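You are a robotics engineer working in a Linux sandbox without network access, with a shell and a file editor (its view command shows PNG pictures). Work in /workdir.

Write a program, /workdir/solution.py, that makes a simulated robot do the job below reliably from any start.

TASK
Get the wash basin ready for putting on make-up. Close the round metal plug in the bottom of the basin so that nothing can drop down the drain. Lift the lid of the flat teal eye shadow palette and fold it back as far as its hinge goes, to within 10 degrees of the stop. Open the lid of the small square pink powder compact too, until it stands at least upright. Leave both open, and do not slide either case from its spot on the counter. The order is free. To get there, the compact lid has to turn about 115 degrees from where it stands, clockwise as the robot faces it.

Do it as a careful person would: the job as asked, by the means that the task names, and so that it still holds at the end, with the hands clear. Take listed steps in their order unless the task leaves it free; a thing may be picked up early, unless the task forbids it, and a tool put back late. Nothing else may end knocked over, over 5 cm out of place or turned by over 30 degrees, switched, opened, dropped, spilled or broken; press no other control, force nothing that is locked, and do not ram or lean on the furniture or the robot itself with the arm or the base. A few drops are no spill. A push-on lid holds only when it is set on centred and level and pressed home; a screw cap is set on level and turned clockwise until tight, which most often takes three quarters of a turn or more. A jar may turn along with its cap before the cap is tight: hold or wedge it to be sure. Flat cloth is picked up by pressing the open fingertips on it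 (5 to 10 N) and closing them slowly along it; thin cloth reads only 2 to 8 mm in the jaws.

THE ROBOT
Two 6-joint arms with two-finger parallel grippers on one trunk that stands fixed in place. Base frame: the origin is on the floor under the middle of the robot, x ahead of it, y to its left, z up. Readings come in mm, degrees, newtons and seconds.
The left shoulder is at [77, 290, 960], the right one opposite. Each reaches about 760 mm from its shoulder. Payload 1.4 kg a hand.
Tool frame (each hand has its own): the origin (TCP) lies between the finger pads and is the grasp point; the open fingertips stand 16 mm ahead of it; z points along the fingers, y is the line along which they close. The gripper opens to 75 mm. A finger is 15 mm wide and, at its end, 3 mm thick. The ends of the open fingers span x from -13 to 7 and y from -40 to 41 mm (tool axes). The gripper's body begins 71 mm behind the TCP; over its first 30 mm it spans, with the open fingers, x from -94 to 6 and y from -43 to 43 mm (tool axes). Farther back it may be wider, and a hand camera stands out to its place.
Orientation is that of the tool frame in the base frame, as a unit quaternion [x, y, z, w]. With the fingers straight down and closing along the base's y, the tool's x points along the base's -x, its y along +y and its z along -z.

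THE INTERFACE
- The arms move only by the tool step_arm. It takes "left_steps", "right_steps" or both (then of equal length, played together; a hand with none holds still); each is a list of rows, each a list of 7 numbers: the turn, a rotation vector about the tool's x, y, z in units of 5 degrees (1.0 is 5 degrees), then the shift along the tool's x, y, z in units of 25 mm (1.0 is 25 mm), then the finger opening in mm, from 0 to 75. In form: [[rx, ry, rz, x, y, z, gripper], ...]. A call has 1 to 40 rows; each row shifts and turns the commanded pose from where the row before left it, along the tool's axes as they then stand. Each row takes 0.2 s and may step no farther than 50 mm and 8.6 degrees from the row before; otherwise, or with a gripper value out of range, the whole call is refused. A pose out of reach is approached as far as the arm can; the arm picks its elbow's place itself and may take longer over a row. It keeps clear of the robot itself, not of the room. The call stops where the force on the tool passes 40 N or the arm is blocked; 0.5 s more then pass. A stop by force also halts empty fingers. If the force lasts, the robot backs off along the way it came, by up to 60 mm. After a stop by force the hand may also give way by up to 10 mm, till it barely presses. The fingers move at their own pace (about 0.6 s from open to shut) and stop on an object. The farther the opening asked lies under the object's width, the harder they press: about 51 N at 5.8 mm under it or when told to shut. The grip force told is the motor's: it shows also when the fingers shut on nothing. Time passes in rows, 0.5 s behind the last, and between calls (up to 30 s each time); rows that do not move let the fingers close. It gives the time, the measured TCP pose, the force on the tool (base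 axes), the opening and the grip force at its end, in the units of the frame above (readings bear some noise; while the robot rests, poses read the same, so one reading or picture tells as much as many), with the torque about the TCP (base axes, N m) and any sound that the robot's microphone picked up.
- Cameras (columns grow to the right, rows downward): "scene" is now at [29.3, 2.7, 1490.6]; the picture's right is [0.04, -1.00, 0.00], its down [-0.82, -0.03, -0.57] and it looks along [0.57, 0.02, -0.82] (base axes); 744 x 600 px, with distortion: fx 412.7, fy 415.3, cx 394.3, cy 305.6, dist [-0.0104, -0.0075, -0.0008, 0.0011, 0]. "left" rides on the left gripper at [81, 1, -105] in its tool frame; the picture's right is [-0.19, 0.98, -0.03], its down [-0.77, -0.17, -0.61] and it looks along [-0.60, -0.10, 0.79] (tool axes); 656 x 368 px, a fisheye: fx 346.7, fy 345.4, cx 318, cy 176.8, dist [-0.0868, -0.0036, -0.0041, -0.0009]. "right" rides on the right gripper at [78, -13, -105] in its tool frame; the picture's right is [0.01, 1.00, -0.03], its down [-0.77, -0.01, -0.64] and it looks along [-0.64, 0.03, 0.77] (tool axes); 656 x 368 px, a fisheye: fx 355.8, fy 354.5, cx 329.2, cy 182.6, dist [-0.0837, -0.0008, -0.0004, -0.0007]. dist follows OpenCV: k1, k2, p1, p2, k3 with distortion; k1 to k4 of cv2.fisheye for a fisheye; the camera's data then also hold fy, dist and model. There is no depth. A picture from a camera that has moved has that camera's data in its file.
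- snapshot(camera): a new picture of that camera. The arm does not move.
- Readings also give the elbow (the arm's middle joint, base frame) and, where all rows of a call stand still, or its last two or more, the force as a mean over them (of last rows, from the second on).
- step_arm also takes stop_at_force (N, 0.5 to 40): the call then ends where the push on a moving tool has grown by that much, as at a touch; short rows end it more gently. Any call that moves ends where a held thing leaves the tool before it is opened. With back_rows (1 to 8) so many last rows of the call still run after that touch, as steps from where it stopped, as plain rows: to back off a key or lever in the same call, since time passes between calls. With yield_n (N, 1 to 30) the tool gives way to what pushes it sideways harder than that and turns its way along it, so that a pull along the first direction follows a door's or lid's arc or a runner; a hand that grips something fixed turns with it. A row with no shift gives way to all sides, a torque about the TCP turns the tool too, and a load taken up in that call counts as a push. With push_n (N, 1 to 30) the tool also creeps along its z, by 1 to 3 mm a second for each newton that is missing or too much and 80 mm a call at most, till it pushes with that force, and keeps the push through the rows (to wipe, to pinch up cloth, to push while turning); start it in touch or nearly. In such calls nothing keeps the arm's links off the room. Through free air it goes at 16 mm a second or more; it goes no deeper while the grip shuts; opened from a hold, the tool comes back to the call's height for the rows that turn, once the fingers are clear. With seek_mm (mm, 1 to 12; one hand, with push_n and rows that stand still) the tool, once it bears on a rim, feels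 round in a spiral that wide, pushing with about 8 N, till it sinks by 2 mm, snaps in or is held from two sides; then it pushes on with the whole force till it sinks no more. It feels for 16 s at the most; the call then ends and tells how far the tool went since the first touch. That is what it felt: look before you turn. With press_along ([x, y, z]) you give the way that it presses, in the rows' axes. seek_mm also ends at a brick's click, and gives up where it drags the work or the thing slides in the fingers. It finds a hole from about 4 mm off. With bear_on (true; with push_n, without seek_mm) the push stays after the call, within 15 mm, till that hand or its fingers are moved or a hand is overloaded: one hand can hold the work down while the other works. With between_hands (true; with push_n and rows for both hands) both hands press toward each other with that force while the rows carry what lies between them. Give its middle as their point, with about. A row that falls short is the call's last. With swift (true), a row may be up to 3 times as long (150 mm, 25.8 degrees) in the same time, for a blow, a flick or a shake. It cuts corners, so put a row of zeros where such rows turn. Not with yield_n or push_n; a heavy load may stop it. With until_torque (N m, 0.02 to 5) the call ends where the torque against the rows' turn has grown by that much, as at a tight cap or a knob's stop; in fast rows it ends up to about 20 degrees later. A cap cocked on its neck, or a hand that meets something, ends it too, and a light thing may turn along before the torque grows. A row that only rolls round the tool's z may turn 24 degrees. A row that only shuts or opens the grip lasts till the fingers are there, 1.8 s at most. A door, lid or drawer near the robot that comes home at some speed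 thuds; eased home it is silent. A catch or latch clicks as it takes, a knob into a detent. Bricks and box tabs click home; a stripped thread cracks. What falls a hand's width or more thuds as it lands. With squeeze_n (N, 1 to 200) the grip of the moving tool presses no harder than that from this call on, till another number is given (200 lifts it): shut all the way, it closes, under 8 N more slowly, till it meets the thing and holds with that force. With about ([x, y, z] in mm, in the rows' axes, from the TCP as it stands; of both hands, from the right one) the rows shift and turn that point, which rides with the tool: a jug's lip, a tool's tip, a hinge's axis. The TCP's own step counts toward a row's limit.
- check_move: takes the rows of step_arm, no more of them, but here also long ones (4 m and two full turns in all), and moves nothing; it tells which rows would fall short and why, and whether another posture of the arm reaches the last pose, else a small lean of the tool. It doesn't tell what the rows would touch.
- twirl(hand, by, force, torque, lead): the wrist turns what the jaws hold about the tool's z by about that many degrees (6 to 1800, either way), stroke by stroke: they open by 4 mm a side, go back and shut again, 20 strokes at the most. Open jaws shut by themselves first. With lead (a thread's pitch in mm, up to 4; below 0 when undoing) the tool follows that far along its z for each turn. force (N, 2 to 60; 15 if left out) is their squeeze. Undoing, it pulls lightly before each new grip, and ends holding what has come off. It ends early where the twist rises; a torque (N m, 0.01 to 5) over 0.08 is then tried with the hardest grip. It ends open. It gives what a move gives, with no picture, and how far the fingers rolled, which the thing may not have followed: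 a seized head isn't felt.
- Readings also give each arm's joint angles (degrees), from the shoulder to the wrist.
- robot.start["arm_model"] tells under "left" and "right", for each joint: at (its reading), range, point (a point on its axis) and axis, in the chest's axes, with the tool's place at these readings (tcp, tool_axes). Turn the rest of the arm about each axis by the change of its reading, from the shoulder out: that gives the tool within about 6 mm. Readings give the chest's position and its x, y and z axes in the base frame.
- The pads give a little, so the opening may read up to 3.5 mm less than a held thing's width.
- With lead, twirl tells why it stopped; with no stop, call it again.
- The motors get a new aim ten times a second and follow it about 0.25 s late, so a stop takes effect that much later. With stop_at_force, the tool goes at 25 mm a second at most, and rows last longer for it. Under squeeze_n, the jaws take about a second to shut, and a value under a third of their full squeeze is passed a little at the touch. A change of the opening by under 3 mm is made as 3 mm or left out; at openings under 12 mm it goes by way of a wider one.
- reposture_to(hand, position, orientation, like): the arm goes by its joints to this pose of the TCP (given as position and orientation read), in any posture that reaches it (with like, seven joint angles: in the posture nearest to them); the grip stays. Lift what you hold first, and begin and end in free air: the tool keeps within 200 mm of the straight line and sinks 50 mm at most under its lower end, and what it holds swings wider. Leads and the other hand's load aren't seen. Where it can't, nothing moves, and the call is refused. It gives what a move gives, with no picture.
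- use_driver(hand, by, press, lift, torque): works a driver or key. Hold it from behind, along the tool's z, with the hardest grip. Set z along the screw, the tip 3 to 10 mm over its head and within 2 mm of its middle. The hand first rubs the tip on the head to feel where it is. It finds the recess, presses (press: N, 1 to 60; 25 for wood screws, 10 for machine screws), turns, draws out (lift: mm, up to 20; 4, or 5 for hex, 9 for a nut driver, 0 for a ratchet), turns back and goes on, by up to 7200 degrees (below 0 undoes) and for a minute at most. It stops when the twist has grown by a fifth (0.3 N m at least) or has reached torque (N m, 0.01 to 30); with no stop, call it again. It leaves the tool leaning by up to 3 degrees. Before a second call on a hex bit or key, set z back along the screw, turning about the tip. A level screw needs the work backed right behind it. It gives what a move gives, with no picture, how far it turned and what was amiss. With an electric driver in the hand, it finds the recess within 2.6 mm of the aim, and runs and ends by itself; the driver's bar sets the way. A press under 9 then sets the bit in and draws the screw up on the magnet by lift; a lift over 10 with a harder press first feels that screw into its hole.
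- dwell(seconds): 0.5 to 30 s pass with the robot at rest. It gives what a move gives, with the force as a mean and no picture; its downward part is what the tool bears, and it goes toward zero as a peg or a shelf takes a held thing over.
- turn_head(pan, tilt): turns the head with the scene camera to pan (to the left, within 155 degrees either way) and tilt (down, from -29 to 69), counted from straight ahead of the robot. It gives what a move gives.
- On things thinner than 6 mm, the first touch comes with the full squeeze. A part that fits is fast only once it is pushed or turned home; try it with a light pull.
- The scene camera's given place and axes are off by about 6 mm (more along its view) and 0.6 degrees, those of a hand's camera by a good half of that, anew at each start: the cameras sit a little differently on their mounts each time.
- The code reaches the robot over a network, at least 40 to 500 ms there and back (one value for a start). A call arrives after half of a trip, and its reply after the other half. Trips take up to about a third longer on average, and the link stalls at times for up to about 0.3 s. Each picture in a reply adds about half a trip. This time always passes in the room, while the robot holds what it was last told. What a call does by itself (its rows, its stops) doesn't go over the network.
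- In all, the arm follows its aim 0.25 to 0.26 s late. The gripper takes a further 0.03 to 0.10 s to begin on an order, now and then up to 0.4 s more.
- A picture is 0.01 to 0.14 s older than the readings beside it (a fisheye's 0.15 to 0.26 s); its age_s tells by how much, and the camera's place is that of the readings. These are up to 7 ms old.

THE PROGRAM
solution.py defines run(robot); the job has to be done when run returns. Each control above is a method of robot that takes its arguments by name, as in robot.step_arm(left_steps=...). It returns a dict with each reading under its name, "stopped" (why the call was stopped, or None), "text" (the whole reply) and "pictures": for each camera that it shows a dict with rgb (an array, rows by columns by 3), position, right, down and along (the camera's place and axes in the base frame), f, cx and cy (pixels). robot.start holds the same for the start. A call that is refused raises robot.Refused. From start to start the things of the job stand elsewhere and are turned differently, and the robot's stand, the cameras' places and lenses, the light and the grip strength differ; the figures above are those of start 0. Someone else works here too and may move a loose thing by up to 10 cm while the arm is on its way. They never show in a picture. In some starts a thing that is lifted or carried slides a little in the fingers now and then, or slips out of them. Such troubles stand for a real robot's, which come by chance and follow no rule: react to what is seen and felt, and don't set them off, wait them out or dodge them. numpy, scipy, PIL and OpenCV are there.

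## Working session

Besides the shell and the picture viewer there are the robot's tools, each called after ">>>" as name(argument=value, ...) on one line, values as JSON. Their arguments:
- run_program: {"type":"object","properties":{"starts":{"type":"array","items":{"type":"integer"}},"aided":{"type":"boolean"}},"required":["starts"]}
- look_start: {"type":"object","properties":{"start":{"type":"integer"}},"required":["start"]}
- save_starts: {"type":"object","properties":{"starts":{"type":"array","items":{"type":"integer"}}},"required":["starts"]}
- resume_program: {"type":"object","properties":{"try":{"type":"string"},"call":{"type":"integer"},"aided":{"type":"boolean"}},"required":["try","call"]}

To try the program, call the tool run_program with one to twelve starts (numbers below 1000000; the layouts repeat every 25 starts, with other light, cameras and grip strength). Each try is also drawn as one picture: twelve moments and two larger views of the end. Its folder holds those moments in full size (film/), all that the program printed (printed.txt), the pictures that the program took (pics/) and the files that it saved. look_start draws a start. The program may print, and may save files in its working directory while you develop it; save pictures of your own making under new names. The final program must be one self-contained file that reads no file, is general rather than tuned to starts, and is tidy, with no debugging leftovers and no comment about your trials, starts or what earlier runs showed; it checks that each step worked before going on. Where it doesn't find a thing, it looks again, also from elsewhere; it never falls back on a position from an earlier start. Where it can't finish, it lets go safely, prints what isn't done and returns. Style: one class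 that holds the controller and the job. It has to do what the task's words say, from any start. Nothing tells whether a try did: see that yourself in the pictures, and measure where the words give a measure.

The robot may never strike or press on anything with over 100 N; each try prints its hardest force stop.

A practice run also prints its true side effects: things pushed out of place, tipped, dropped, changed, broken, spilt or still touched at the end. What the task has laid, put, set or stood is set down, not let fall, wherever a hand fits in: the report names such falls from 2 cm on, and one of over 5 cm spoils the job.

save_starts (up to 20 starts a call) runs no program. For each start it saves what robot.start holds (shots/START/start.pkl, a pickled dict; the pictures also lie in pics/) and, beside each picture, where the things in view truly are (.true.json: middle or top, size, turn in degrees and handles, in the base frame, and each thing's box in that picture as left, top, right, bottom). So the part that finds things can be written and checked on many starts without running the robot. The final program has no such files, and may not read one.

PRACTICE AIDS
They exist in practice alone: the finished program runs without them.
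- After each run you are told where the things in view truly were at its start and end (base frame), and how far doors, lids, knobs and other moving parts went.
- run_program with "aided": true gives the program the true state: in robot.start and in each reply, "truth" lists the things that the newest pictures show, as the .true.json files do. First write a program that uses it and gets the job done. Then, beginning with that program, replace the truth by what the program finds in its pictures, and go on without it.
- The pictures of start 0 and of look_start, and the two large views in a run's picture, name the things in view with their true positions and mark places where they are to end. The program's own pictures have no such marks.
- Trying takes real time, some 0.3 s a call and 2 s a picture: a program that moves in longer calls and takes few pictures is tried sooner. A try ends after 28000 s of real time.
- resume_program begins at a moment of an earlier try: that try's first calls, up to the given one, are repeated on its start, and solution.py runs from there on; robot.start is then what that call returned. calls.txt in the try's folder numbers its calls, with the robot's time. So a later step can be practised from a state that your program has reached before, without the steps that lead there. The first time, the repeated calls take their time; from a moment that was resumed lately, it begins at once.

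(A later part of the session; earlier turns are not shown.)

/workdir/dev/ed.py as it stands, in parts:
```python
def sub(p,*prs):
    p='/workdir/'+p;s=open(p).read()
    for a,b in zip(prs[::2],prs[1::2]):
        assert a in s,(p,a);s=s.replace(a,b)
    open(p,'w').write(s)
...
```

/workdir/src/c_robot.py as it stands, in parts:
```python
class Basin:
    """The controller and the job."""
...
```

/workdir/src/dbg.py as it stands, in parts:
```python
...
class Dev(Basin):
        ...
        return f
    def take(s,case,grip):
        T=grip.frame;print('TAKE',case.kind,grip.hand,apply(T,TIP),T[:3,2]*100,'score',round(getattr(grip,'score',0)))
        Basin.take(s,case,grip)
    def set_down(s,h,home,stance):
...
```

```bash
cd /workdir && cat src/b_ways.py src/c_robot.py src/d_job.py
```

```text
AJAR, TIPPED = 60, 4
OPEN_ENOUGH = {"palette": 109, "compact": 96}


def case_spheres(case):
    """Spheres (x, y, z, radius) that cover a case."""
    width, depth = CASE_SIZE[case.kind]
    base = np.array(list(product(np.linspace(12 - width / 2, width / 2 - 12, 4), (12 - depth / 2, depth / 2 - 12), [10]))) * case.scale
    return np.c_[apply(case.frame, np.vstack([base, apply(lid_swing(case, case.lid), base)])), np.full(16, 18)]


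def finger_gap(first, second):
    """Distance between the fingers of two tool poses, as seen along the case's depth."""
    if abs(first[:3, 1] @ second[:3, 1]) < 0.5:
        return np.inf
    shapes = [apply(tool, FINGER_SHAPE)[:, [0, 2]] for tool in (first, second)]
    normals = unit(np.vstack([np.roll(shape, 1, 0) - shape for shape in shapes])) @ [[0, 1], [-1, 0]]
    a, b = (shape @ normals.T for shape in shapes)
    return np.maximum(a.min(0) - b.max(0), b.min(0) - a.max(0)).max()


def edge_grip(case, x, lean, side, depth, up=1, roll=0, across=Y):
    """A pinch on two opposite edges of the shut case, from above (up = 1) or from below.

    With a roll above 0 the rear finger reaches deeper; depth is that of the other one. Where the
    jaws barely fit, the way brings the deeper finger to its edge first.
    """
    length = CASE_SIZE[case.kind] @ across[:2]
    span = length + TAB_LENGTH * (up > 0 and abs(x) < 5) * across[1]
    spare, along, lead = 75 - span * case.scale, np.cross(across, Z), -1 if roll < 0 else 1
    full = depth + span * np.sin(np.radians(abs(roll)))

    def stage(sunk, gap, tilt):
        tip = x * along - lead * (length * case.scale / 2 + gap) * across + (LID_TOP * case.scale * (up > 0) - up * sunk) * Z
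        return turn(along, up * tilt, tip) @ astride(tip + 37.5 * lead * across, lean, side, up, across)

    way = [stage(-14, spare / 2, roll), stage(full, spare / 2, roll)]
    if spare < 12:
        way[:1] = [stage(-10, 4, 11 * lead), stage(8, 3.5, 11 * lead), stage(8, -1.5, 11 * lead), stage(max(full, 10), -1.5, roll)]
    tab = apply(inverse(way[-1]), list(product((-7.5, 7.5), [0], (13, 17))))[:, [0, 2]].tolist()
    grazes = span == length and max(cv2.pointPolygonTest(np.float32(FINGER_SHAPE[:, [0, 2]]), p, True) for p in tab) > -4
    part = lid_swing(case, case.lid * (up > 0))
    return SimpleNamespace(way=part @ way, frame=part @ way[-1], normal=up * part[:3, 2], rise=25, span=span, opening=75,
                           part="lid" if up > 0 else "base", lid=case.lid,
                           cost=0.1 * abs(lean) + 0.15 * abs(x) + 100 * grazes * across[1])


def face_grip(case, x, lean, side, lid):
    """A pinch on both faces of the lid when it stands at this angle."""
    front = CASE_SIZE[case.kind][1] * case.scale / 2
    edge = lid_swing(case, lid) @ pose([x, front, (HINGE_HEIGHT + LID_TOP) * case.scale / 2], spin(0, -np.pi / 2))
    way = [edge @ astride(-0.7 * front * Z, lean, side) @ pose(back * unit(EYE - TIP)) for back in (25, 0)]
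    return SimpleNamespace(way=way, frame=way[-1], normal=edge[:3, 2], rise=-10, span=LID_TOP - HINGE_HEIGHT, opening=40,
                           part="faces", lid=lid, place=(x, lean, side), cost=0.1 * abs(lean) + 0.3 * abs(x))


def clamped(held, swing):
    """A case in the tool's frame with its lid flat between the jaws, and the changes still open to it."""
    lid = lid_swing(held, held.lid)
    normal = (held.frame @ lid)[:3, 2]
    frame = nudge(np.r_[ORIGIN, np.degrees(np.cross(normal, Y) * np.sign(normal[1]))]) @ held.frame
    frame[1, 3] -= apply(frame @ lid, Z * (HINGE_HEIGHT + LID_TOP) * held.scale / 2)[1]

    def about(axis, point):
        return np.r_[np.radians(np.cross(axis, Z * BASE_TOP - point)), axis]

    pinch, spread = inverse(frame)[:3, 3], np.zeros((7, 7))
    spread[:3, :3] = lid[:3, :3] * [3, 3, 0.7]
    spread[:6, 3:6] = np.transpose([about(axis, pinch) for axis in (lid[:3, :3] * [0.5, 0.5, 2]).T])
    spread[:, 6] = np.r_[about(-swing * X, hinge(held)), swing]
    return changed(held, frame=frame), spread


def lid_push(case, x, lean, side, stance):
    """The way of shut fingertips that push the lid to its stop from inside."""
    grip = face_grip(case, x, lean, side, stance)
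    touch = np.array([x, CASE_SIZE[case.kind][1] * case.scale / 2 - 10, HINGE_HEIGHT * case.scale - 3])
    angles = (case.lid - 18, (case.lid + STOP) / 2, STOP + TIPPED)
    way = [pose(apply(lid_swing(case, angle), touch), grip.frame[:3, :3]) @ pose(-TIP) for angle in angles]
    return changed(grip, way=[way[0] @ pose(30 * unit(EYE - TIP))] + way, frame=way[-1], opening=0, part="none",
                   cost=grip.cost + 0.2 * abs(case.lid - 25 - stance))


def stand_off(case, grip):
    """The pose before a grip's way in from which the camera sees the whole case, the fingers well clear of it."""
    start = grip.way[0]
    shifts = np.array(list(product(range(-60, 161, 10), [0], range(-160, 1, 10))), float)
    shifts = shifts[shifts @ start[:3, :3].T @ grip.normal >= grip.rise]
    points = apply(inverse(start), case_spheres(changed(case, frame=np.eye(4)))[:, :3]) - shifts[:, None]
    bearings = np.degrees(np.arctan2(EYE[0] - points[..., 0], points[..., 2] - EYE[2]))
    hidden = np.maximum(0, np.abs(bearings - 38) - 18).mean(1)
    near = np.maximum(0, 65 - np.linalg.norm((points - TIP)[..., ::2], axis=-1).min(1))
    return start @ pose(shifts[np.argmin(40 * hidden + 10 * near + np.linalg.norm(shifts, axis=1))])

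class Basin:
    """The controller and the job."""

    def __init__(self, robot):
        self.robot = robot
        self.state = dict(robot.start)
        self.aim = {hand: self.tool(hand) for hand in HANDS}
        self.opening = {hand: 75.0 for hand in HANDS}
        self.way = {hand: np.zeros(6) for hand in HANDS}
        self.mount = {}
        self.held = {}
        self.brightest = {hand: self.view(hand).rgb.max(-1) for hand in HANDS}
        self.seen = self.untouched = self.room = None
        self.bottle_front = 20
        self.homes = {}
        self.exits = {}
        self.chance = np.random.default_rng(0)

    # ---- readings

    def tool(self, hand):
        return pose(self.state[hand + "_position"], Rotation.from_quat(self.state[hand + "_orientation"]).as_matrix())

    def joints(self, hand):
        read = np.delete(self.state[hand + "_joint angles"], 2)
        return read + np.clip(np.nan_to_num(joints_for(hand, self.tool(hand)) - read), -0.3, 0.3) / 3

    def width(self, hand):
        return self.state[hand + "_gripper_width"]

    def lag(self, hand):
        """How far each joint stays behind its aim."""
        return joints_for(hand, self.aim[hand]) - self.joints(hand)

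    def force(self, hand, point=TIP):
        """The force that the hand exerts at a tool point, from the give of its joints."""
        weight = 1 / np.array([0.4, 1, 0.5, 0.06, 0.06, 0.06])
        torque = np.radians(self.lag(hand)) * JOINT_STIFFNESS
        lever = jacobian(hand, self.joints(hand), point)[:3].T / 1000
        return np.linalg.lstsq(lever * weight[:, None], torque * weight, rcond=None)[0]

    def check_holds(self):
        lost = [self.held.pop(hand) for hand, held in list(self.held.items()) if self.width(hand) < 0.6 * held.width]
        if lost:
            raise RuntimeError(f"the {lost[0].kind} has slipped from a hand")

    def look(self, name):
        self.state.update(self.robot.snapshot(camera=name))
        view = self.seen = self.view(name)
        if name in HANDS and self.width(name) > 74.3:
            self.brightest[name] = np.maximum(self.brightest[name], view.rgb.max(-1))
        return view

    def view(self, name):
        shot = self.state["pictures"][name]
        u, _, v = np.linalg.svd(np.column_stack([shot["right"], shot["down"], shot["along"]]))
        camera = self.tool(name) @ self.mount[name] if name in self.mount else pose(shot["position"], u @ v)
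        return SimpleNamespace(name=name, rgb=np.asarray(shot["rgb"], np.float32), camera=camera,
                               dist=np.array(shot["dist"], float), fisheye=shot["model"] == "fisheye",
                               matrix=np.array([[shot["f"], 0, shot["cx"]], [0, shot["fy"], shot["cy"]], [0, 0, 1]]))

    # ---- motion

    def follow(self, paths, **options):
        """Plays a list of poses for each hand named. Returns why it stopped early, or None."""
        count = max(len(path) for path in paths.values())
        for first in range(0, count, 40):
            steps, aims = {}, {}
            for hand, path in paths.items():
                aims[hand], steps[hand + "_steps"] = self.aim[hand], []
                for index in range(first, min(count, first + 40)):
                    target = path[min(index, len(path) - 1)]
                    change = inverse(aims[hand]) @ target
                    steps[hand + "_steps"].append(np.r_[twist(change) / 5, change[:3, 3] / 25, self.opening[hand]].tolist())
                    turned = np.nan_to_num(joints_for(hand, target) - joints_for(hand, aims[hand]))
                    aims[hand], self.way[hand] = target, np.clip(self.way[hand] + turned / JOINT_PLAY, -1, 1)
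            self.state.update(self.robot.step_arm(**steps, **options))
            self.aim.update(aims)
            reason = self.state["stopped"] or ("out of reach" if "out of reach" in self.state["text"] else None)
            if reason:
                self.aim.update({hand: self.tool(hand) for hand in paths})
            self.check_holds()
            if reason:
                return reason
        return None

    def line(self, hand, *targets, mm=25, degrees=6):
        """Poses on straight lines from the hand's aim through the targets."""
        start, path = self.aim[hand], []
        for target in targets:
            shift, spun = target[:3, 3] - start[:3, 3], twist(target @ inverse(start))
            count = int(max(np.linalg.norm(shift) / mm, np.linalg.norm(spun) / degrees)) + 1
            path += [nudge(np.r_[shift, spun] * step / count, start[:3, 3]) @ start for step in range(1, count + 1)]
            start = target
        return path

    def sweep(self, hand, *postures):
        """Poses that take the joints evenly from the hand's aim through the postures."""
        start, path = joints_for(hand, self.aim[hand]), []
        for posture in postures:
            count = int(np.abs(posture - start).max() / 5) + 1
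            path += [chain(hand, q)[0] for q in np.linspace(start, posture, count + 1)[1:]]
            start = posture
        return self.line(hand, *path, mm=48, degrees=8.4)

    def move(self, hand, *targets, mm=25, degrees=6, **options):
        return self.follow({hand: self.line(hand, *targets, mm=mm, degrees=degrees)}, **options)

    def grip(self, hand, opening, **options):
        self.opening[hand] = float(opening)
        self.follow({hand: [self.aim[hand]] * 2}, **options)
        return self.width(hand)

    def settle(self, hand, target, point=TIP, tries=4, within=1.5, mm=8):
        """Brings a tool point to its place in the target pose, leaving the last millimetres to the light joints."""
        goal = apply(target, point)
        for _ in range(tries):
            q, here = self.joints(hand), apply(self.tool(hand), point)
            change = joints_for(hand, target) - q
            if np.isnan(change).any():
                raise RuntimeError("a pose is out of reach")
            coarse = np.linalg.norm(goal - here) > 9 or abs(change[1:4].sum()) > 3.5 or np.abs(change[[0, 4, 5]]).max() > 4
            change *= np.abs(change) > ([0.35, 0.5, 0, 0, 0, 0.4] if coarse else [0.5, 90, 90, 90, 0, 0.6])
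            rest = goal - here - apply(chain(hand, q + change)[0], point) + apply(chain(hand, q)[0], point)
            light = np.radians(jacobian(hand, q + change, point)[:3]) * [0, 0, 1, 1, 1, 0]
            change += light.T @ np.linalg.solve(light @ light.T + 0.3 * np.eye(3), rest - 0.3 * (not coarse) * (goal - here))
            lead = self.lag(hand) + JOINT_PLAY * (np.sign(change) - self.way[hand]) * (np.abs(change) > 0.5)
            lead = np.clip(lead, -MOST_LEAD, MOST_LEAD)
            count = int(max(np.linalg.norm(goal - here) / mm, np.abs(change).max() / 4)) + 1
            postures = [q + lead + change * min(1, step / count) for step in range(1, count + 2)]
            eased = postures[-1] - JOINT_PLAY * np.eye(6)[1] * (np.sign(change[1]) or self.way[hand][1])
            path = [chain(hand, posture)[0] for posture in postures + [eased, eased]]
            if self.move(hand, *path, mm=45) or "leant" in self.state["text"]:
                raise RuntimeError(f"the {hand} arm is in something's way")
            if np.linalg.norm(apply(self.tool(hand), point) - goal) < within:
                return

    @staticmethod
    def loaded(hand, tool, force, point=TIP, torque=ORIGIN):
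        """The aim at which the hand, staying in this pose, exerts a force at a tool point."""
        q = joints_for(hand, tool)
        effort = jacobian(hand, q, point).T @ np.r_[force / 1000, torque]
        return chain(hand, q + np.degrees(effort / JOINT_STIFFNESS))[0]

    # ---- planning

    @staticmethod
    def spheres(hand, posture):
        """Centres and radii of spheres that cover the arm down to the gripper's body."""
        tool, points, directions = chain(hand, posture)
        motor = apply(pose(points[4], axes(-MIRROR[hand] * directions[4], directions[3])), list(product((-17, 17), (-17, 17), [81])))
        centres = np.vstack([apply(tool, HAND_SPHERES[:, :3]), motor, np.linspace(points[2], points[3], 5)])
        return centres, np.r_[HAND_SPHERES[:, 3], [16] * 4, 50, [42] * 4]

    def room_gap(self, points):
        """Distance of points from the robot's table, the walls and the fittings behind the bowl."""
        p = apply(inverse(self.room), points)
        taps = from_box(p, [60, -115, 0], [220, 60, 95])
        shelf = from_box(p, [135, -270, 215], [220, -85, 440])
        bottle = from_box(p, [self.bottle_front, -250, 0], [220, -155, 185])
        switches = from_box(p, [-290, 315, 360], [-190, 340, 440])
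        table = from_box(points, [-200, -520, 880], [200, 520, 922])
        return np.min([340 - p[:, 1], 205 - p[:, 0], taps, shelf, bottle, switches, table], axis=0)

    def clearance(self, hand, posture):
        """The arm's distance from the room; the counter, whose height is seen best, counts as 15 mm lower."""
        centres, radii = self.spheres(hand, posture)
        p = apply(inverse(self.room), centres)
        p[:, 2] += PLUG_DEPTH * np.maximum(0, 1 - (((p[:, :2] - [-22, 10]) / [130, 200]) ** 2).sum(1)) ** 0.75
        counter = from_box(p, [-230, -285, -800], [220, 340, 0])
        return (np.minimum(self.room_gap(centres), 15 + np.where(counter > 0, counter, p[:, 2])) - radii).min()

    @staticmethod
    def slack(posture):
        """Degrees left to the nearest joint limit or to the stretched elbow."""
        if np.isnan(posture).any():
            return -90
        return min((posture - JOINT_RANGE[:, 0]).min(), (JOINT_RANGE[:, 1] - posture).min(), posture[2] - 18)

    def viewpoints(self, hand, target, distance=230):
        """Postures from which the hand's camera sees a point, the best first."""
        found = []
        for azimuth, elevation, roll, more in product(range(0, 360, 20), (40, 50, 60, 70), (-60, -30, 0, 30, 60), (0, 60)):
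            sight = spin(2, np.radians(azimuth)) @ spin(1, np.radians(elevation)) @ X
            rotation = axes(sight, -Z) @ spin(2, np.radians(roll)) @ spin(1, np.radians(45))
            posture = joints_for(hand, pose(target - (distance + more) * sight - rotation @ EYE, rotation))
            if self.slack(posture) > 6 and self.clearance(hand, posture) > 35:
                found.append((0.15 * abs(roll) + 0.15 * more + 0.05 * abs(posture[5]) - elevation, posture))
        return [posture for _, posture in sorted(found, key=lambda item: item[0])]

    def tip_spheres(self, hand, posture):
        """Centres and radii of spheres that cover the fingers and what they hold."""
        balls = np.vstack([FINGER_SPHERES] + ([case_spheres(self.held[hand])] if hand in self.held else []))
        return apply(chain(hand, posture)[0], balls[:, :3]), balls[:, 3]

    def route(self, hand, goal):
        """Postures that lead to a goal, by a detour where the room or the other arm is in the way."""
        def parts(side, posture):
            return [np.concatenate(both) for both in zip(self.spheres(side, posture), self.tip_spheres(side, posture))]

        def margins(posture):
            centres, radii = self.tip_spheres(hand, posture)
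            free = (np.minimum(self.room_gap(centres), centres[:, 2] - self.room[2, 3] - 70) - radii).min()
            upright = (chain(hand, posture)[0] @ held.frame)[2, 2] if held and held.grip.part == "faces" else 1
            return self.clearance(hand, posture), free, sphere_gap(parts(hand, posture), other), 40 + 50 * upright

        def risk(stations):
            gaps = np.array([margins(q) for a, b in zip(stations, stations[1:]) for q in np.linspace(a, b, 10)])
            gone = np.cumsum(np.repeat(np.abs(np.diff(stations, axis=0)).max(1), 10) / 9 * (np.arange(len(gaps)) % 10 > 0))[:, None]
            wanted = np.minimum(np.minimum(gaps[0] + 0.5 * gone, gaps[-1] + 0.5 * (gone[-1] - gone)), 40)
            return (wanted - gaps).max()

        held, other = self.held.get(hand), parts(OTHER[hand], self.joints(OTHER[hand]))
        best, least = np.linspace(self.joints(hand), goal, 4), np.inf
        for attempt in range(250):
            trial = best.copy()
            if attempt:
                trial[1:3] += self.chance.uniform() * (self.chance.normal(0, 14, (2, 6)) + self.chance.uniform(0, 0.4) * (PARKED - best[1:3]))
                trial[1:3] = np.clip(trial[1:3], JOINT_RANGE[:, 0] + [14, 14, 25, 14, 14, 14], JOINT_RANGE[:, 1] - 14)
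            cost = risk(trial)
            if cost < least - 1:
                best, least = trial, cost
            if least < 4:
                break
        return best[1:]

    def travel(self, hand, goal):
        if np.isnan(goal).any():
            raise RuntimeError("a pose is out of reach")
        for _ in range(3):
            if np.abs(goal - self.joints(hand)).max() < 2:
                return
            reason = self.follow({hand: self.sweep(hand, *self.route(hand, goal))})
            if reason and "force" in reason:
                break
            if not reason:
                # In free air a large lag can only mean that the aim on record has drifted from the robot's own.
                self.aim[hand] = chain(hand, self.joints(hand) + np.clip(self.lag(hand), -MOST_LEAD / 2, MOST_LEAD / 2))[0]
                return
        raise RuntimeError(f"the {hand} arm was stopped on its way")

    def park(self, *hands):
        self.follow({hand: self.sweep(hand, PARKED) for hand in hands})

    # ---- finding things

    def spot(self, kind):
        """Finds a shut case with the head's camera, turning the head and the arms aside if need be."""
        for attempt, pan in enumerate((None, 15, 45, -15)):
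            if pan is not None:
                self.state.update(self.robot.turn_head(pan=pan, tilt=52))
            if attempt > 1:
                self.follow({hand: self.sweep(hand, PARKED - [0, 0, 8 * attempt, 0, 0, 0]) for hand in HANDS})
            view = self.look("scene")
            case = spot_case(view, kind, USUAL_COUNTER_HEIGHT)
            if case is not None:
                return changed(case, tab=tab_evidence(view, case))
        raise RuntimeError(f"the {kind} is nowhere to be seen")

    def survey(self):
        """Sets the room's frame: over the plug on the counter's level, x toward the taps."""
        self.park(*HANDS)
        palette, compact = (self.spot(kind).frame[:3, 3] for kind in CASE_SIZE)
        view = self.seen
        plug, clearness = spot_plug(view, (palette + compact) / 2 - PLUG_DEPTH * Z, 230)
        if clearness < 0.025:
            raise RuntimeError("the plug is nowhere to be seen")
        heading = edge_heading(view, plug + PLUG_DEPTH * Z)
        turns = [spin(2, heading + quarter * np.pi / 2) for quarter in range(4)]
        self.room = pose(plug + PLUG_DEPTH * Z, max(turns, key=lambda r: r[:, 1] @ (palette - compact)))
        self.bottle_front = max(20, apply(inverse(self.room), compact)[0] + 55)

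    def calibrate(self, hand):
        self.mount.pop(hand, None)
        view = self.look(hand)
        self.mount[hand] = fit_mount(view, self.brightest[hand], inverse(self.tool(hand)) @ view.camera)

    def track(self, name, case, spread, least=0.3, any_lid=False):
        """The case as a new picture shows it; the columns of spread are the changes that are to be expected."""
        view, spread = self.look(name), spread * np.r_[np.ones(6), bool(case.lid)]
        rough = match_case(view, case, spread, any_lid) if case.lid or any_lid or spread.max() > 5 else case
        fit = fit_case(view, rough, np.clip(spread, -5, 5), (5, 3, 3) if rough.lid else (12, 6, 4, 3))
        if fit.support < 0.7 and rough is case:
            other = fit_case(view, match_case(view, case, 2 * spread), spread, (8, 4, 3))
            fit = other if other.miss < fit.miss - 0.15 else fit
        if fit.support < least:
            raise RuntimeError(f"the {name} camera has lost the {case.kind}")
        return fit

    def inspect(self, kind):
        """Finds a case and, from close by, the side that bears its tab."""
        case = self.spot(kind)
        centre = apply(case.frame, LID_TOP * Z)
        hand = min(HANDS, key=lambda h: np.linalg.norm(centre - shoulder(h)))
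        postures, tab = self.viewpoints(hand, centre), case.tab
        for _ in range(4):
            if not postures:
                break
            self.travel(hand, postures[0])
            self.calibrate(hand)
            close = self.track(hand, case, FAR, least=0.5)
            tab = tab + tab_evidence(self.seen, close)
            if np.diff(np.sort(tab))[-1] > 0.12:
                break
            eyes = [apply(chain(hand, q)[0], EYE) for q in postures]
            postures = [q for q, eye in zip(postures, eyes) if np.linalg.norm(eye - eyes[0]) > 50]
        self.travel(hand, PARKED)
        if np.linalg.norm(self.spot(kind).frame[:3, 3] - case.frame[:3, 3]) > 5:
            raise RuntimeError(f"the {kind} has been moved")
        return changed(case, frame=case.frame @ turn(Z, 90 * np.argmax(tab)))

    def from_above(self, case):
        """The case where the head's camera sees it on the counter, with the arms out of the way."""
        for hand in HANDS:
            self.travel(hand, PARKED)
        return self.track("scene", case, ON_COUNTER, least=0.5)
```

```bash
cd /workdir && cat src/e_case.py src/f_plug.py src/g_run.py; cat dev/ed.py
```

```text
    # ---- gripping a case

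    @staticmethod
    def lifting_grips(case):
        if case.kind == "compact":
            choices = [(0, 0, X), (0, 0, Y)]
        else:
            end = CASE_SIZE[case.kind][0] * case.scale / 2 - 10
            choices = product([side * x for x in (22, 36, end) for side in (-1, 1)], (-8, -4, 0, 4, 8), [Y])
        grips = []
        for (x, roll, across), lean, side, deepest in product(choices, range(-60, 61, 4), (1, -1), (14, 10)):
            depth = deepest - 1.1 * abs(roll)
            if depth > 5:
                grip = edge_grip(case, x, lean, side, depth, roll=roll, across=across)
                grips.append(changed(grip, cost=grip.cost + 0.5 * abs(roll) + 14 - depth))
        return grips

    @staticmethod
    def lid_places(case):
        end = CASE_SIZE[case.kind][0] * case.scale / 2 - 12
        return product((0,) if case.kind == "compact" else (0, -end / 2, end / 2, -end, end), range(-70, 71, 5), (1, -1))

    def setting_grips(self, case):
        stances = {STOP + TIPPED: 0, 103: 6 if case.kind == "compact" else 25, 88: 27, 75: 30, 62: 35}
        grips = [face_grip(case, *place, stance) for place in self.lid_places(case) for stance in stances]
        return [changed(grip, cost=grip.cost + stances[grip.lid]) for grip in grips]

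    def pushing_ways(self, case):
        return [lid_push(case, *place, case.lid - less) for place in self.lid_places(case) for less in (0, 12, 25, 40, 55)]

    @staticmethod
    def passing_grips(held, up):
        """Pinches on the lid (up = 1) or on the base of a held case that keep clear of the holder's fingers."""
        def cleared(grip):
            return changed(grip, cost=grip.cost + 3 * max(0, 7 - finger_gap(grip.frame, inverse(held.frame))))

        places = (0, -10, 10, -18, 18) if up < 0 else (-24, 24) if held.kind == "palette" else (0,)
        return [min((cleared(edge_grip(held, x, lean, side, 7 - up / 2, up, roll=3)) for x in places), key=lambda grip: grip.cost)
                for lean, side in product((-34, -17, 17, 34), (1, -1))]

    def best_grip(self, frame, grips, hands=HANDS):
        """The hand and the grip that suit a case in this pose best."""
        best = SimpleNamespace(score=-np.inf)
        for grip, hand in product(sorted(grips, key=lambda grip: grip.cost), hands):
            posture = joints_for(hand, frame @ grip.frame)
            slack = self.slack(posture)
            score = min(slack, 25) - 2 * max(0, 14 - slack) - grip.cost
            if slack > 3 and score > best.score:
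                gap = self.clearance(hand, posture)
                score -= max(0, 35 - gap) + 5 * max(0, 19 - gap)
                if gap > 0 and score > best.score and all(self.slack(joints_for(hand, frame @ tool)) > 2 for tool in grip.way):
                    best = changed(grip, hand=hand, score=score)
        if best.score == -np.inf:
            raise RuntimeError("no grip is within reach")
        return best

    def approach(self, case, grip, any_lid=False):
        """Follows a grip's way in, steering by the hand's camera. Returns the case as last seen."""
        def placed(tool):
            return case.frame @ lid_swing(case, (case.lid - grip.lid) * (grip.part in ("lid", "faces"))) @ tool

        hand = grip.hand
        self.opening[hand] = 75.0
        start = stand_off(case, grip)
        self.travel(hand, joints_for(hand, case.frame @ start))
        self.calibrate(hand)
        case = self.track(hand, case, FAR, least=0.4, any_lid=any_lid)
        if self.held and abs(case.lid - grip.lid) > 20:
            self.held[OTHER[hand]].lid = case.lid
            raise RuntimeError("the lid doesn't stand as expected")
        self.opening[hand] = grip.opening
        outward = grip.normal @ grip.frame[:3, :3]
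        self.exits[hand] = outward + unit(EYE - TIP)
        self.settle(hand, placed(0.35 * start + 0.65 * grip.way[0]), tries=1, mm=15)
        case = self.track(hand, case, NEAR)
        self.untouched, index = (self.seen, case), 0
        for _ in range(3 * len(grip.way)):
            target = placed(grip.way[index])
            along = unit(np.cross(target[:3, 1], target[:3, :3] @ outward))
            target[:3, 3] += along * np.clip((apply(self.tool(hand), TIP) - apply(target, TIP)) @ along, -2, 2)
            self.settle(hand, target, tries=3, mm=4)
            case = self.track(hand, case, NEAR)
            short = (apply(inverse(placed(grip.way[index])) @ self.tool(hand), TIP) - TIP) @ outward
            index = 0 if short > 5.5 and grip.part != "none" else index + 1
            if index == len(grip.way):
                return case
        raise RuntimeError(f"the {hand} fingers don't get round the {case.kind}")

    def take(self, case, grip, any_lid=False):
        """Pinches the case. Returns where it stood before it was touched, as this arm reads it."""
        hand, case = grip.hand, self.approach(case, grip, any_lid)
        expected = grip.span * case.scale
        width = self.grip(hand, max(0, expected - 9), squeeze_n=20) + 0.4
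        if abs(width - expected) > 0.04 * expected + 2.5:
            raise RuntimeError(f"the {hand} hand has missed the {case.kind}")
        if not self.held and not case.lid:
            case = rescaled(self.seen, case, width / grip.span)
        width = self.grip(hand, 0, squeeze_n=200)
        self.held[hand] = changed(case, frame=inverse(self.tool(hand)) @ case.frame, grip=grip, width=width)
        self.review(hand)
        return rescaled(*self.untouched, case.scale).frame

    def review(self, hand, swing=3):
        """Looks how the case lies in the hand. Only a hand on the lid's faces sees how far it is open."""
        held = self.held[hand]
        if held.grip.part == "faces":
            self.held[hand], spread = clamped(held, swing)
            case = self.track(hand, self.carried(hand), spread, least=0)
        else:
            case = changed(self.track(hand, self.carried(hand), NEAR, least=0), lid=held.lid)
        self.held[hand] = changed(case, frame=inverse(self.tool(hand)) @ case.frame)
        return self.held[hand]

    def carried(self, hand):
        return changed(self.held[hand], frame=self.tool(hand) @ self.held[hand].frame)

    def release(self, hand):
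        """Lets go of what the hand holds, if anything, and draws the fingers away from the work."""
        self.grip(hand, self.held.pop(hand).grip.opening if hand in self.held else 75)
        self.withdraw(hand)

    def withdraw(self, hand):
        if hand in self.exits:
            self.move(hand, self.aim[hand] @ pose(70 * unit(self.exits.pop(hand))), mm=10)

    def lift(self, hand, height=40):
        start, aim = self.tool(hand), self.aim[hand]
        self.settle(hand, pose(12 * Z) @ start, tries=1, mm=4)
        self.move(hand, pose(20 * Z) @ self.aim[hand], mm=7)
        if self.tool(hand)[2, 3] < start[2, 3] + 10:
            self.move(hand, aim)
            self.release(hand)
            raise RuntimeError("the case doesn't come off the counter")
        self.move(hand, pose((height - 20) * Z) @ self.aim[hand] @ pose(-20 * Z), mm=10)

    def set_down(self, hand, home, stance):
        """Stands the case on a spot, its lid at this angle to the counter, and lets go."""
        def over(height):
            held = self.held[hand]
            return pose(height * Z) @ home @ lid_swing(held, stance - held.lid) @ inverse(held.frame)

        hover = 14 + 1.1 * max(0, self.held[hand].lid - stance)
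        self.travel(hand, joints_for(hand, over(hover + 28) @ pose(30 * unit(EYE - TIP))))
        held = self.review(hand, swing=12)
        pivot = apply(held.frame, hinge(held))
        self.settle(hand, over(hover), pivot)
        for height in (-3, -9, -15):
            self.settle(hand, over(height), pivot, tries=1, mm=2)
            if apply(self.tool(hand), pivot)[2] > apply(over(height), pivot)[2] + 3.5:
                break
        case = changed(held, frame=self.tool(hand) @ held.frame @ lid_swing(held, held.lid - stance), lid=min(stance, STOP))
        self.release(hand)
        return self.track(hand, case, 2 * NEAR, least=0).lid

    # ---- working with both hands

    def meeting(self, holder, held, grips, swing):
        """The other hand's best grip on a held case, with the posture in which the holder offers it."""
        hand = OTHER[holder]
        now = np.r_[self.joints(holder), self.joints(hand)]

        def stations(grip):
            hold, half = inverse(held.frame), lid_swing(held, swing / 2)
            away = pose(35 * grip.normal) @ grip.frame @ pose(35 * unit(EYE - TIP))
            return [(hold, grip.frame), (inverse(half) @ hold, half @ grip.frame),
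                    (hold, stand_off(held, grip)), (inverse(half) @ hold, half @ away)]

        def merit(frame, index, floor):
            score = -grips[index].cost - from_box(frame[:3, 3], [320, -150, 980], [450, 150, 1200])
            score -= 60 * (held.lid > 30) * max(0, -0.1 - (frame @ turn(X, -swing / 2))[2, 2])
            postures, ease = [], 30
            for side, tool in zip((holder, hand) * 4, np.concatenate(tools[index])):
                q = joints_for(side, frame @ tool)
                ease = min(ease, self.slack(q), 82 - abs(q[4] - 90), 165 - q[2])
                postures.append((side, q))
                if score + 1.5 * ease < floor:
                    return -np.inf
            score += 1.5 * ease - 0.02 * np.abs(np.r_[postures[0][1], postures[1][1]] - now).sum()
            if score > floor:
                gap = min(sphere_gap(self.spheres(*a), self.spheres(*b)) for a, b in zip(postures[::2], postures[1::2]))
                score += min(0, gap - 25) + min(0, *(self.clearance(*item) - 50 for item in postures))
            return score

        tools, found = [stations(grip) for grip in grips], [(-100, pose(), 0)] * 4
        for rotation in Rotation.random(2500, self.chance).as_matrix():
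            frame = pose(self.chance.uniform([330, -120, 990], [440, 120, 1180]), rotation)
            found += [(merit(frame, index, found[3][0]), frame, index) for index in range(len(grips))]
            found = sorted(found, key=lambda item: -item[0])[:4]
        for size, rank in product(np.linspace(1, 0.2, 150), range(4)):
            score, frame, index = found[rank]
            frame = nudge(size * self.chance.normal(size=6) * np.repeat([20, 10], 3), frame[:3, 3]) @ frame
            found[rank] = max(found[rank], (merit(frame, index, score), frame, index), key=lambda item: item[0])
        score, frame, index = max(found, key=lambda item: item[0])
        return changed(grips[index], hand=hand, score=score, offer=joints_for(holder, frame @ inverse(held.frame)))

    def base_grips(self, held, setting):
        """Pinches on the base, the dearer the worse the other hand can reach the lid's faces later on."""
        grips, faces = self.passing_grips(held, -1), [face_grip(held, *setting.place, AJAR)]
        for grip in grips:
            ajar = changed(held, frame=inverse(grip.frame), lid=AJAR)
            grip.cost += max(0, 20 - self.meeting(OTHER[setting.hand], ajar, faces, STOP - AJAR).score)
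        return grips

    def join(self, holder, grips, swing=0, any_lid=False):
        """The free hand takes one of these grips on the case that the holder has."""
        grip = self.meeting(holder, self.held[holder], grips, swing)
        if grip.score + grip.cost < -15:
            raise RuntimeError("the hands find no place to meet")
        self.travel(grip.hand, PARKED)
        self.travel(holder, grip.offer)
        self.review(holder)
        self.take(self.carried(holder), grip, any_lid)

    def unfold(self, upper, degrees):
        """Turns the lid, which the upper hand holds, and the base apart."""
        paths = {}
        for hand in HANDS:
            held, end = self.held[hand], degrees / 2 if hand == upper else -degrees / 2
            paths[hand] = [self.aim[hand] @ held.frame @ lid_swing(held, angle) @ inverse(held.frame) for angle in np.linspace(0, end, 20)]
        for held in self.held.values():
            held.lid += degrees
        self.held[upper].frame = self.held[upper].frame @ lid_swing(self.held[upper], -degrees)
        if self.follow(paths):
            raise RuntimeError("the hands were stopped while turning the lid")

    def open_in_hands(self, setting):
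        """One hand holds the base of the lifted case while the other turns the lid, and ends up carrying the case by it."""
        upper, lower, unsure = setting.hand, OTHER[setting.hand], False
        for _ in range(8):
            if not self.held:
                raise RuntimeError("the case has slipped from the fingers")
            try:
                if upper in self.held and self.held[upper].grip.part == "faces":
                    self.release(lower)
                    return self.travel(lower, PARKED)
                if lower not in self.held:
                    self.release(lower)
                    self.join(upper, self.base_grips(self.review(upper), setting), any_lid=unsure)
                self.release(upper)
                held = self.review(lower)
                if held.lid < 35:
                    self.join(lower, self.passing_grips(held, 1), AJAR - held.lid, unsure)
                    self.unfold(upper, AJAR - self.held[upper].lid)
                else:
                    self.join(lower, [face_grip(held, *setting.place, held.lid)], STOP - held.lid, unsure)
                    self.unfold(upper, STOP - 2 - self.held[upper].lid)
                unsure = False
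            except RuntimeError as trouble:
                print(f"Trying again, as {trouble}.")
                unsure = True
        raise RuntimeError("the hands don't get the lid open")

    # ---- the plug

    def pointing(self, point):
        """The hand and the turn of its tool that suit pressing down on a point best."""
        best = (-np.inf, None, None)
        for hand, azimuth, lean, roll in product(HANDS, range(-90, 91, 15), range(0, 61, 5), range(-180, 180, 10)):
            rotation = spin(2, np.radians(azimuth)) @ spin(1, np.radians(180 - lean)) @ spin(2, np.radians(roll))
            sight = rotation @ unit(TIP - EYE)
            score = -0.4 * lean - 0.4 * abs(np.degrees(np.arccos(-sight[2])) - 32)
            if score + 60 > best[0]:
                postures = [joints_for(hand, pose(point - rotation @ TIP - back * sight, rotation)) for back in (0, 110)]
                slack = min(self.slack(q) for q in postures)
                if slack > 6:
                    gap = min(self.clearance(hand, q) for q in postures)
                    score += min(slack, 20) + min(gap, 45) + 2 * min(0, gap - 25)
                    best = max(best, (score, hand, rotation), key=lambda item: item[0])
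        if best[1] is None:
            raise RuntimeError("the plug is out of reach")
        return best[1:]

    def close_plug(self):
        """Presses the plug down with shut fingertips until the hand's camera sees it level with its flange."""
        centre = self.room[:3, 3] - PLUG_DEPTH * Z
        hand, rotation = self.pointing(centre)

        def over(height, back=0):
            return pose(centre + height * Z, rotation) @ pose(back * unit(EYE - TIP) - TIP)

        self.travel(hand, joints_for(hand, over(80, 70)))
        self.calibrate(hand)
        self.exits[hand] = rotation[2]
        self.settle(hand, over(35, 80), tries=2, mm=15)
        centre, clearness = spot_plug(self.look(hand), centre, 60)
        for presses in range(4):
            self.settle(hand, over(25, 45), tries=2, mm=15)
            self.grip(hand, 75)
            plug = fit_plug(self.look(hand), centre, 30)
            if plug.clearness < 0.7:
                raise RuntimeError(f"the {hand} camera doesn't make out the plug")
            centre = plug.centre
            if presses and plug.height < 5:
                return
            self.grip(hand, 0)
            self.settle(hand, over(32), tries=3)
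            for height in range(20, -21, -8):
                self.settle(hand, over(height), tries=1, mm=4)
                if height < 0 and apply(self.tool(hand), TIP)[2] > centre[2] + height + 9:
                    break
            self.move(hand, pose(35 * Z) @ self.tool(hand), mm=12)
        raise RuntimeError("the plug doesn't stay down")

    # ---- the job

    def pick_up(self, kind):
        """Lifts a shut case. Returns the grip for setting it down again and its spot as that arm reads it."""
        case = self.inspect(kind)
        lifting = self.best_grip(case.frame, self.lifting_grips(case))
        setting = self.best_grip(case.frame, self.setting_grips(case), [lifting.hand])
        try:
            spot = self.take(case, lifting)
        finally:
            if lifting.hand in self.exits:
                self.homes.setdefault(kind, case)
        self.lift(lifting.hand)
        return setting, spot @ inverse(case.frame) @ self.homes[kind].frame

    def straighten(self, kind, lid):
        """Sets the open case anew until it stands on its spot. Returns it as the head's camera sees it."""
        home = self.homes[kind]
        for _ in range(3):
            case = changed(self.from_above(changed(home, lid=lid)), lid=lid)
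            error = inverse(case.frame) @ home.frame
            if np.linalg.norm(error[:2, 3]) < 8 and abs(twist(error)[2]) < 10:
                break
            grip = self.best_grip(case.frame, [face_grip(case, *place, lid) for place in self.lid_places(case)])
            self.take(case, grip)
            spot = self.carried(grip.hand).frame @ error
            self.lift(grip.hand, 20 + STOP - lid)
            lid = self.set_down(grip.hand, spot, lid + TIPPED / 2)
        return case

    def open_case(self, kind):
        setting, spot = self.pick_up(kind)
        self.open_in_hands(setting)
        lid = self.set_down(setting.hand, spot, setting.lid)
        case = self.straighten(kind, lid)
        for _ in range(3):
            if case.lid > OPEN_ENOUGH[kind]:
                return
            push = self.best_grip(case.frame, self.pushing_ways(case))
            pushed = self.approach(case, push)
            self.withdraw(push.hand)
            lid = self.track(push.hand, changed(pushed, lid=STOP), 2 * NEAR, least=0).lid
            case = changed(self.from_above(changed(case, lid=lid)), lid=lid)
        raise RuntimeError("its lid isn't far enough back")

    def lay_down(self, hand):
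        """Lays a case that can't be opened on its spot, else in the bowl, in whatever way the hand can."""
        held = self.held[hand]
        home = self.homes[held.kind].frame
        places = (home, pose(self.room[:3, 3] - (PLUG_DEPTH - 15) * Z, home[:3, :3]))
        for place, tilt, yaw in product(places, (0, 180, 60, -60, 120, -120), sorted(range(-180, 180, 15), key=abs)):
            frame = place @ turn(Z, yaw) @ turn(X, tilt)
            frame[2, 3] += place[2, 3] + 10 - case_spheres(changed(held, frame=frame))[:, 2].min()
            postures = [joints_for(hand, pose(height * Z) @ frame @ inverse(held.frame)) for height in (0, 50)]
            if all(self.slack(q) > 6 and self.clearance(hand, q) > 15 for q in postures):
                return self.set_down(hand, frame, held.lid)
        raise RuntimeError(f"there is no place to lay the {held.kind} down")

    def clear_hands(self):
        for hand in sorted(HANDS, key=lambda side: (side in self.held, side in self.held and self.held[side].grip.part != "base")):
            if list(self.held) == [hand]:
                self.lay_down(hand)
            self.release(hand)
            self.travel(hand, PARKED)

    def work(self):
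        self.survey()
        steps = {"closing the plug": self.close_plug, "opening the compact": lambda: self.open_case("compact"),
                 "opening the palette": lambda: self.open_case("palette")}
        for name, step in steps.items():
            try:
                step()
            except RuntimeError as trouble:
                print(f"Not done: {name}, as {trouble}.")
            self.clear_hands()
def sub(p,*prs):
    p='/workdir/'+p;s=open(p).read()
    for a,b in zip(prs[::2],prs[1::2]):
        assert a in s,(p,a);s=s.replace(a,b)
    open(p,'w').write(s)
def cut(p,a,b,new):
    p='/workdir/'+p;s=open(p).read();i=s.index(a);j=s.index(b,i+1) if b else len(s);open(p,'w').write(s[:i]+new+s[j:])
```

```bash
cd /workdir && python - <<'E'
import sys;sys.path.insert(0,'dev')
from ed import *
sub('src/dbg.py',"def take(s,case,grip):","def take(s,case,grip,*a,**k):","        Basin.take(s,case,grip)","        return Basin.take(s,case,grip,*a,**k)")
E
src/mk j6; nproc
```

```text
2
```

>>> run_program(starts=[1,9,8], aided=true)

```text
start 1: the program ran to its end; ended at 424 s after 252 calls; force stops 0; side effects: none; picture: runs/067_start1/film.png
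truly, at the start (base frame, mm): basin stopper middle [518.0, 348.0, 702.0], slid to 14.0 (shut 0.0, open 14.0); compact lid middle [343.0, 608.0, 815.0], turned to -0.0 degrees (shut 0.0, open 115.0); compact lid middle [339.0, 135.0, 815.0], turned to -0.0 degrees (shut 0.0, open 115.0); flush lever middle [486.0, -252.0, 686.0], turned to -0.0 degrees (shut 0.0, open 32.0); body lotion pump middle [591.0, -422.0, 945.0], slid to -0.0 (shut 0.0, open 12.0); body lotion bottle middle [596.0, -417.0, 840.0], turned -105.0 degrees; powder compact middle [339.0, 135.0, 805.0], turned -154.0 degrees; tank lid middle [592.0, -434.0, 739.0], turned 177.0 degrees; sprayer trigger middle [573.0, -163.0, 686.0], turned to -0.0 degrees (shut 0.0, open 9.0); framed picture middle [670.0, -429.0, 921.0], turned -93.0 degrees; bidet sprayer middle [608.0, -155.0, 666.0], turned 177.0 degrees; tip-out tray middle [318.0, 396.0, 666.0], turned to -0.0 degrees (shut 0.0, open 40.0); soap pump middle [608.0, 135.0, 974.0], slid to -0.0 (shut 0.0, open 12.0); eye shadow palette middle [343.0, 608.0, 805.0], turned 125.0 degrees; soap bottle middle [603.0, 129.0, 877.0], turned -161.0 degrees; small rubber duck middle [671.0, 187.0, 1060.0], turned -123.0 degrees
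truly, at the end (base frame, mm): basin stopper middle [518.0, 348.0, 688.0], slid to -0.0 (shut 0.0, open 14.0); compact lid middle [300.0, 580.0, 843.0], turned to 114.9 degrees (shut 0.0, open 115.0); compact lid middle [357.0, 98.0, 838.0], turned to 104.7 degrees (shut 0.0, open 115.0); toothbrush middle [704.0, 222.0, 1131.0], turned -3.0 degrees; small rubber duck middle [671.0, 187.0, 1060.0], turned -123.0 degrees; bath soap box middle [679.0, 120.0, 1056.0], turned -93.0 degrees
truly, parts that move: basin stopper slides from 0 (shut) to 14 (open) mm: 14 at the start, -0 to 14 on the way, -0 at the end; compact lid turns from 0 (shut) to 115 (open) degrees: -0 at the start, -0 to -0 on the way, -0 at the end; compact lid turns from 0 (shut) to 115 (open) degrees: -0 at the start, -0 to -0 on the way, -0 at the end; flush lever turns from 0 (shut) to 32 (open) degrees: -0 at the start, -0 to -0 on the way, -0 at the end; body lotion pump slides from 0 (shut) to 12 (open) mm: -0 at the start, -0 to -0 on the way, -0 at the end; sprayer trigger turns from 0 (shut) to 9 (open) degrees: -0 at the start, -0 to -0 on the way, -0 at the end; tip-out tray turns from 0 (shut) to 40 (open) degrees: -0 at the start, -0 to -0 on the way, -0 at the end; soap pump slides from 0 (shut) to 12 (open) mm: -0 at the start, -0 to -0 on the way, -0 at the end

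start 9: the program ran to its end; ended at 563 s after 336 calls; force stops 0; side effects: none; picture: runs/067_start9/film.png
truly, at the start (base frame, mm): basin stopper middle [623.0, -96.0, 701.0], slid to 14.0 (shut 0.0, open 14.0); compact lid middle [729.0, 208.0, 814.0], turned to -0.0 degrees (shut 0.0, open 115.0); compact lid middle [380.0, -108.0, 814.0], turned to -0.0 degrees (shut 0.0, open 115.0); sprayer trigger middle [280.0, -479.0, 685.0], turned to -0.0 degrees (shut 0.0, open 9.0); bidet sprayer middle [310.0, -500.0, 665.0], turned 129.0 degrees; body lotion bottle middle [108.0, -666.0, 842.0], turned -153.0 degrees; framed picture middle [148.0, -729.0, 923.0], turned -141.0 degrees; bath soap box middle [562.0, -368.0, 1056.0], turned -141.0 degrees; soap pump middle [540.0, -289.0, 973.0], slid to -0.0 (shut 0.0, open 12.0); powder compact middle [380.0, -107.0, 804.0], turned -58.0 degrees; flush lever middle [156.0, -475.0, 685.0], turned to -0.0 degrees (shut 0.0, open 32.0); soap bottle middle [535.0, -296.0, 876.0], turned -154.0 degrees; small rubber duck middle [607.0, -317.0, 1059.0], turned -171.0 degrees; tank lid middle [93.0, -674.0, 740.0], turned 129.0 degrees; tip-out tray middle [525.0, 85.0, 665.0], turned to -0.0 degrees (shut 0.0, open 40.0); toothbrush middle [654.0, -318.0, 1131.0], turned -51.0 degrees
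truly, at the end (base frame, mm): basin stopper middle [623.0, -96.0, 687.0], slid to 0.0 (shut 0.0, open 14.0); compact lid middle [699.0, 251.0, 842.0], turned to 112.8 degrees (shut 0.0, open 115.0); compact lid middle [420.0, -78.0, 836.0], turned to 115.0 degrees (shut 0.0, open 115.0); toothbrush middle [654.0, -318.0, 1131.0], turned -51.0 degrees; bathroom light switch middle [706.0, 323.0, 1203.0], turned to 50.0 degrees (shut 0.0, open 50.0); bath soap box middle [562.0, -368.0, 1056.0], turned -141.0 degrees; small rubber duck middle [607.0, -317.0, 1059.0], turned -171.0 degrees; fan switch middle [739.0, 282.0, 1194.0], turned to -0.0 degrees (shut 0.0, open 50.0); right mirror door middle [526.0, -341.0, 1729.0], slid to 0.0 (shut 0.0, open 225.0); soap pump middle [540.0, -289.0, 973.0], slid to -0.0 (shut 0.0, open 12.0)
truly, parts that move: basin stopper slides from 0 (shut) to 14 (open) mm: 14 at the start, -0 to 14 on the way, 0 at the end; compact lid turns from 0 (shut) to 115 (open) degrees: -0 at the start, -0 to -0 on the way, -0 at the end; compact lid turns from 0 (shut) to 115 (open) degrees: -0 at the start, -0 to -0 on the way, -0 at the end; sprayer trigger turns from 0 (shut) to 9 (open) degrees: -0 at the start, -0 to -0 on the way, -0 at the end; soap pump slides from 0 (shut) to 12 (open) mm: -0 at the start, -0 to -0 on the way, -0 at the end; flush lever turns from 0 (shut) to 32 (open) degrees: -0 at the start, -0 to -0 on the way, -0 at the end; tip-out tray turns from 0 (shut) to 40 (open) degrees: -0 at the start, -0 to -0 on the way, -0 at the end; bathroom light switch turns from 0 (shut) to 50 (open) degrees: 50 at the start, 50 to 50 on the way, 50 at the end

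start 8: the program ran to its end; ended at 529 s after 296 calls; force stops 0; side effects: none; picture: runs/067_start8/film.png
truly, at the start (base frame, mm): basin stopper middle [593.0, -1.0, 706.0], slid to 14.0 (shut 0.0, open 14.0); compact lid middle [683.0, 240.0, 819.0], turned to -0.0 degrees (shut 0.0, open 115.0); compact lid middle [432.0, -170.0, 819.0], turned to -0.0 degrees (shut 0.0, open 115.0); powder compact middle [432.0, -170.0, 809.0], turned -41.0 degrees; soap pump middle [557.0, -199.0, 977.0], slid to -0.0 (shut 0.0, open 12.0); soap bottle middle [553.0, -205.0, 880.0], turned -156.0 degrees; tip-out tray middle [460.0, 156.0, 670.0], turned to -0.0 degrees (shut 0.0, open 40.0); bath soap box middle [589.0, -280.0, 1060.0], turned -129.0 degrees; small rubber duck middle [623.0, -221.0, 1063.0], turned -159.0 degrees; eye shadow palette middle [682.0, 240.0, 810.0], turned 26.0 degrees; toothbrush middle [669.0, -212.0, 1135.0], turned -39.0 degrees
truly, at the end (base frame, mm): basin stopper middle [593.0, -1.0, 692.0], slid to -0.0 (shut 0.0, open 14.0); compact lid middle [654.0, 282.0, 843.0], turned to 115.0 degrees (shut 0.0, open 115.0); compact lid middle [462.0, -140.0, 840.0], turned to 115.0 degrees (shut 0.0, open 115.0); toothbrush middle [669.0, -212.0, 1135.0], turned -39.0 degrees; bathroom light switch middle [588.0, 426.0, 1208.0], turned to 50.0 degrees (shut 0.0, open 50.0); bath soap box middle [589.0, -280.0, 1060.0], turned -129.0 degrees; small rubber duck middle [623.0, -221.0, 1063.0], turned -159.0 degrees; fan switch middle [629.0, 393.0, 1199.0], turned to -0.0 degrees (shut 0.0, open 50.0); soap pump middle [557.0, -199.0, 977.0], slid to -0.0 (shut 0.0, open 12.0); right mirror door middle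 [548.0, -261.0, 1733.0], slid to 0.0 (shut 0.0, open 225.0)
truly, parts that move: basin stopper slides from 0 (shut) to 14 (open) mm: 14 at the start, -0 to 14 on the way, -0 at the end; compact lid turns from 0 (shut) to 115 (open) degrees: -0 at the start, -0 to -0 on the way, -0 at the end; compact lid turns from 0 (shut) to 115 (open) degrees: -0 at the start, -0 to -0 on the way, -0 at the end; soap pump slides from 0 (shut) to 12 (open) mm: -0 at the start, -0 to -0 on the way, -0 at the end; tip-out tray turns from 0 (shut) to 40 (open) degrees: -0 at the start, -0 to -0 on the way, -0 at the end; bathroom light switch turns from 0 (shut) to 50 (open) degrees: 50 at the start, 50 to 50 on the way, 50 at the end; fan switch turns from 0 (shut) to 50 (open) degrees: -0 at the start, -0 to -0 on the way, -0 at the end; hot basin tap turns from 0 (shut) to 120 (open) degrees: 0 at the start, 0 to 0 on the way, 0 at the end
```

```bash
cd /workdir && dev/tr 067; cp solution.py dev/sol_067.py
```

```text
== runs/067_start1 252 423.9 s step_arm
SETTING (0, 10, -1) 103 16
DOWN compact 103 lid 104 true 104.7 off [ 1. -3.  0.] yaw 0.8
SETTING (0, -35, -1) 119 22
DOWN palette 119 lid 117 true 114.9 off [2. 3. 0.] yaw -0.8
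Not done: opening the palette, as the scene camera has lost the palette.
== runs/067_start8 296 528.5 s step_arm
SETTING (0, -40, 1) 119 21
100 TEXT stopped in row 4 (left hand): the held thing left the tool; the commanded pose is now the measured one
Trying again, as the compact has slipped from a hand.
Trying again, as the lid doesn't stand as expected.
DOWN compact 119 lid 115 true 115.0 off [ 1. -2.  0.] yaw -0.8
SETTING (0, -55, 1) 119 20
DOWN palette 119 lid 114 true 115.0 off [-6. -4.  0.] yaw 1.8
== runs/067_start9 336 562.7 s step_arm
SETTING (0, 0, 1) 88 -2
Trying again, as the left hand has missed the compact.
DOWN compact 88 lid 91 true 91.4 off [-4.  1.  0.] yaw 0.0
SETTING (0, -40, 1) 119 21
Trying again, as the left camera has lost the palette.
Trying again, as the lid doesn't stand as expected.
DOWN palette 119 lid 117 true 112.8 off [1. 2. 0.] yaw 3.6
Not done: opening the palette, as the scene camera has lost the palette.
```

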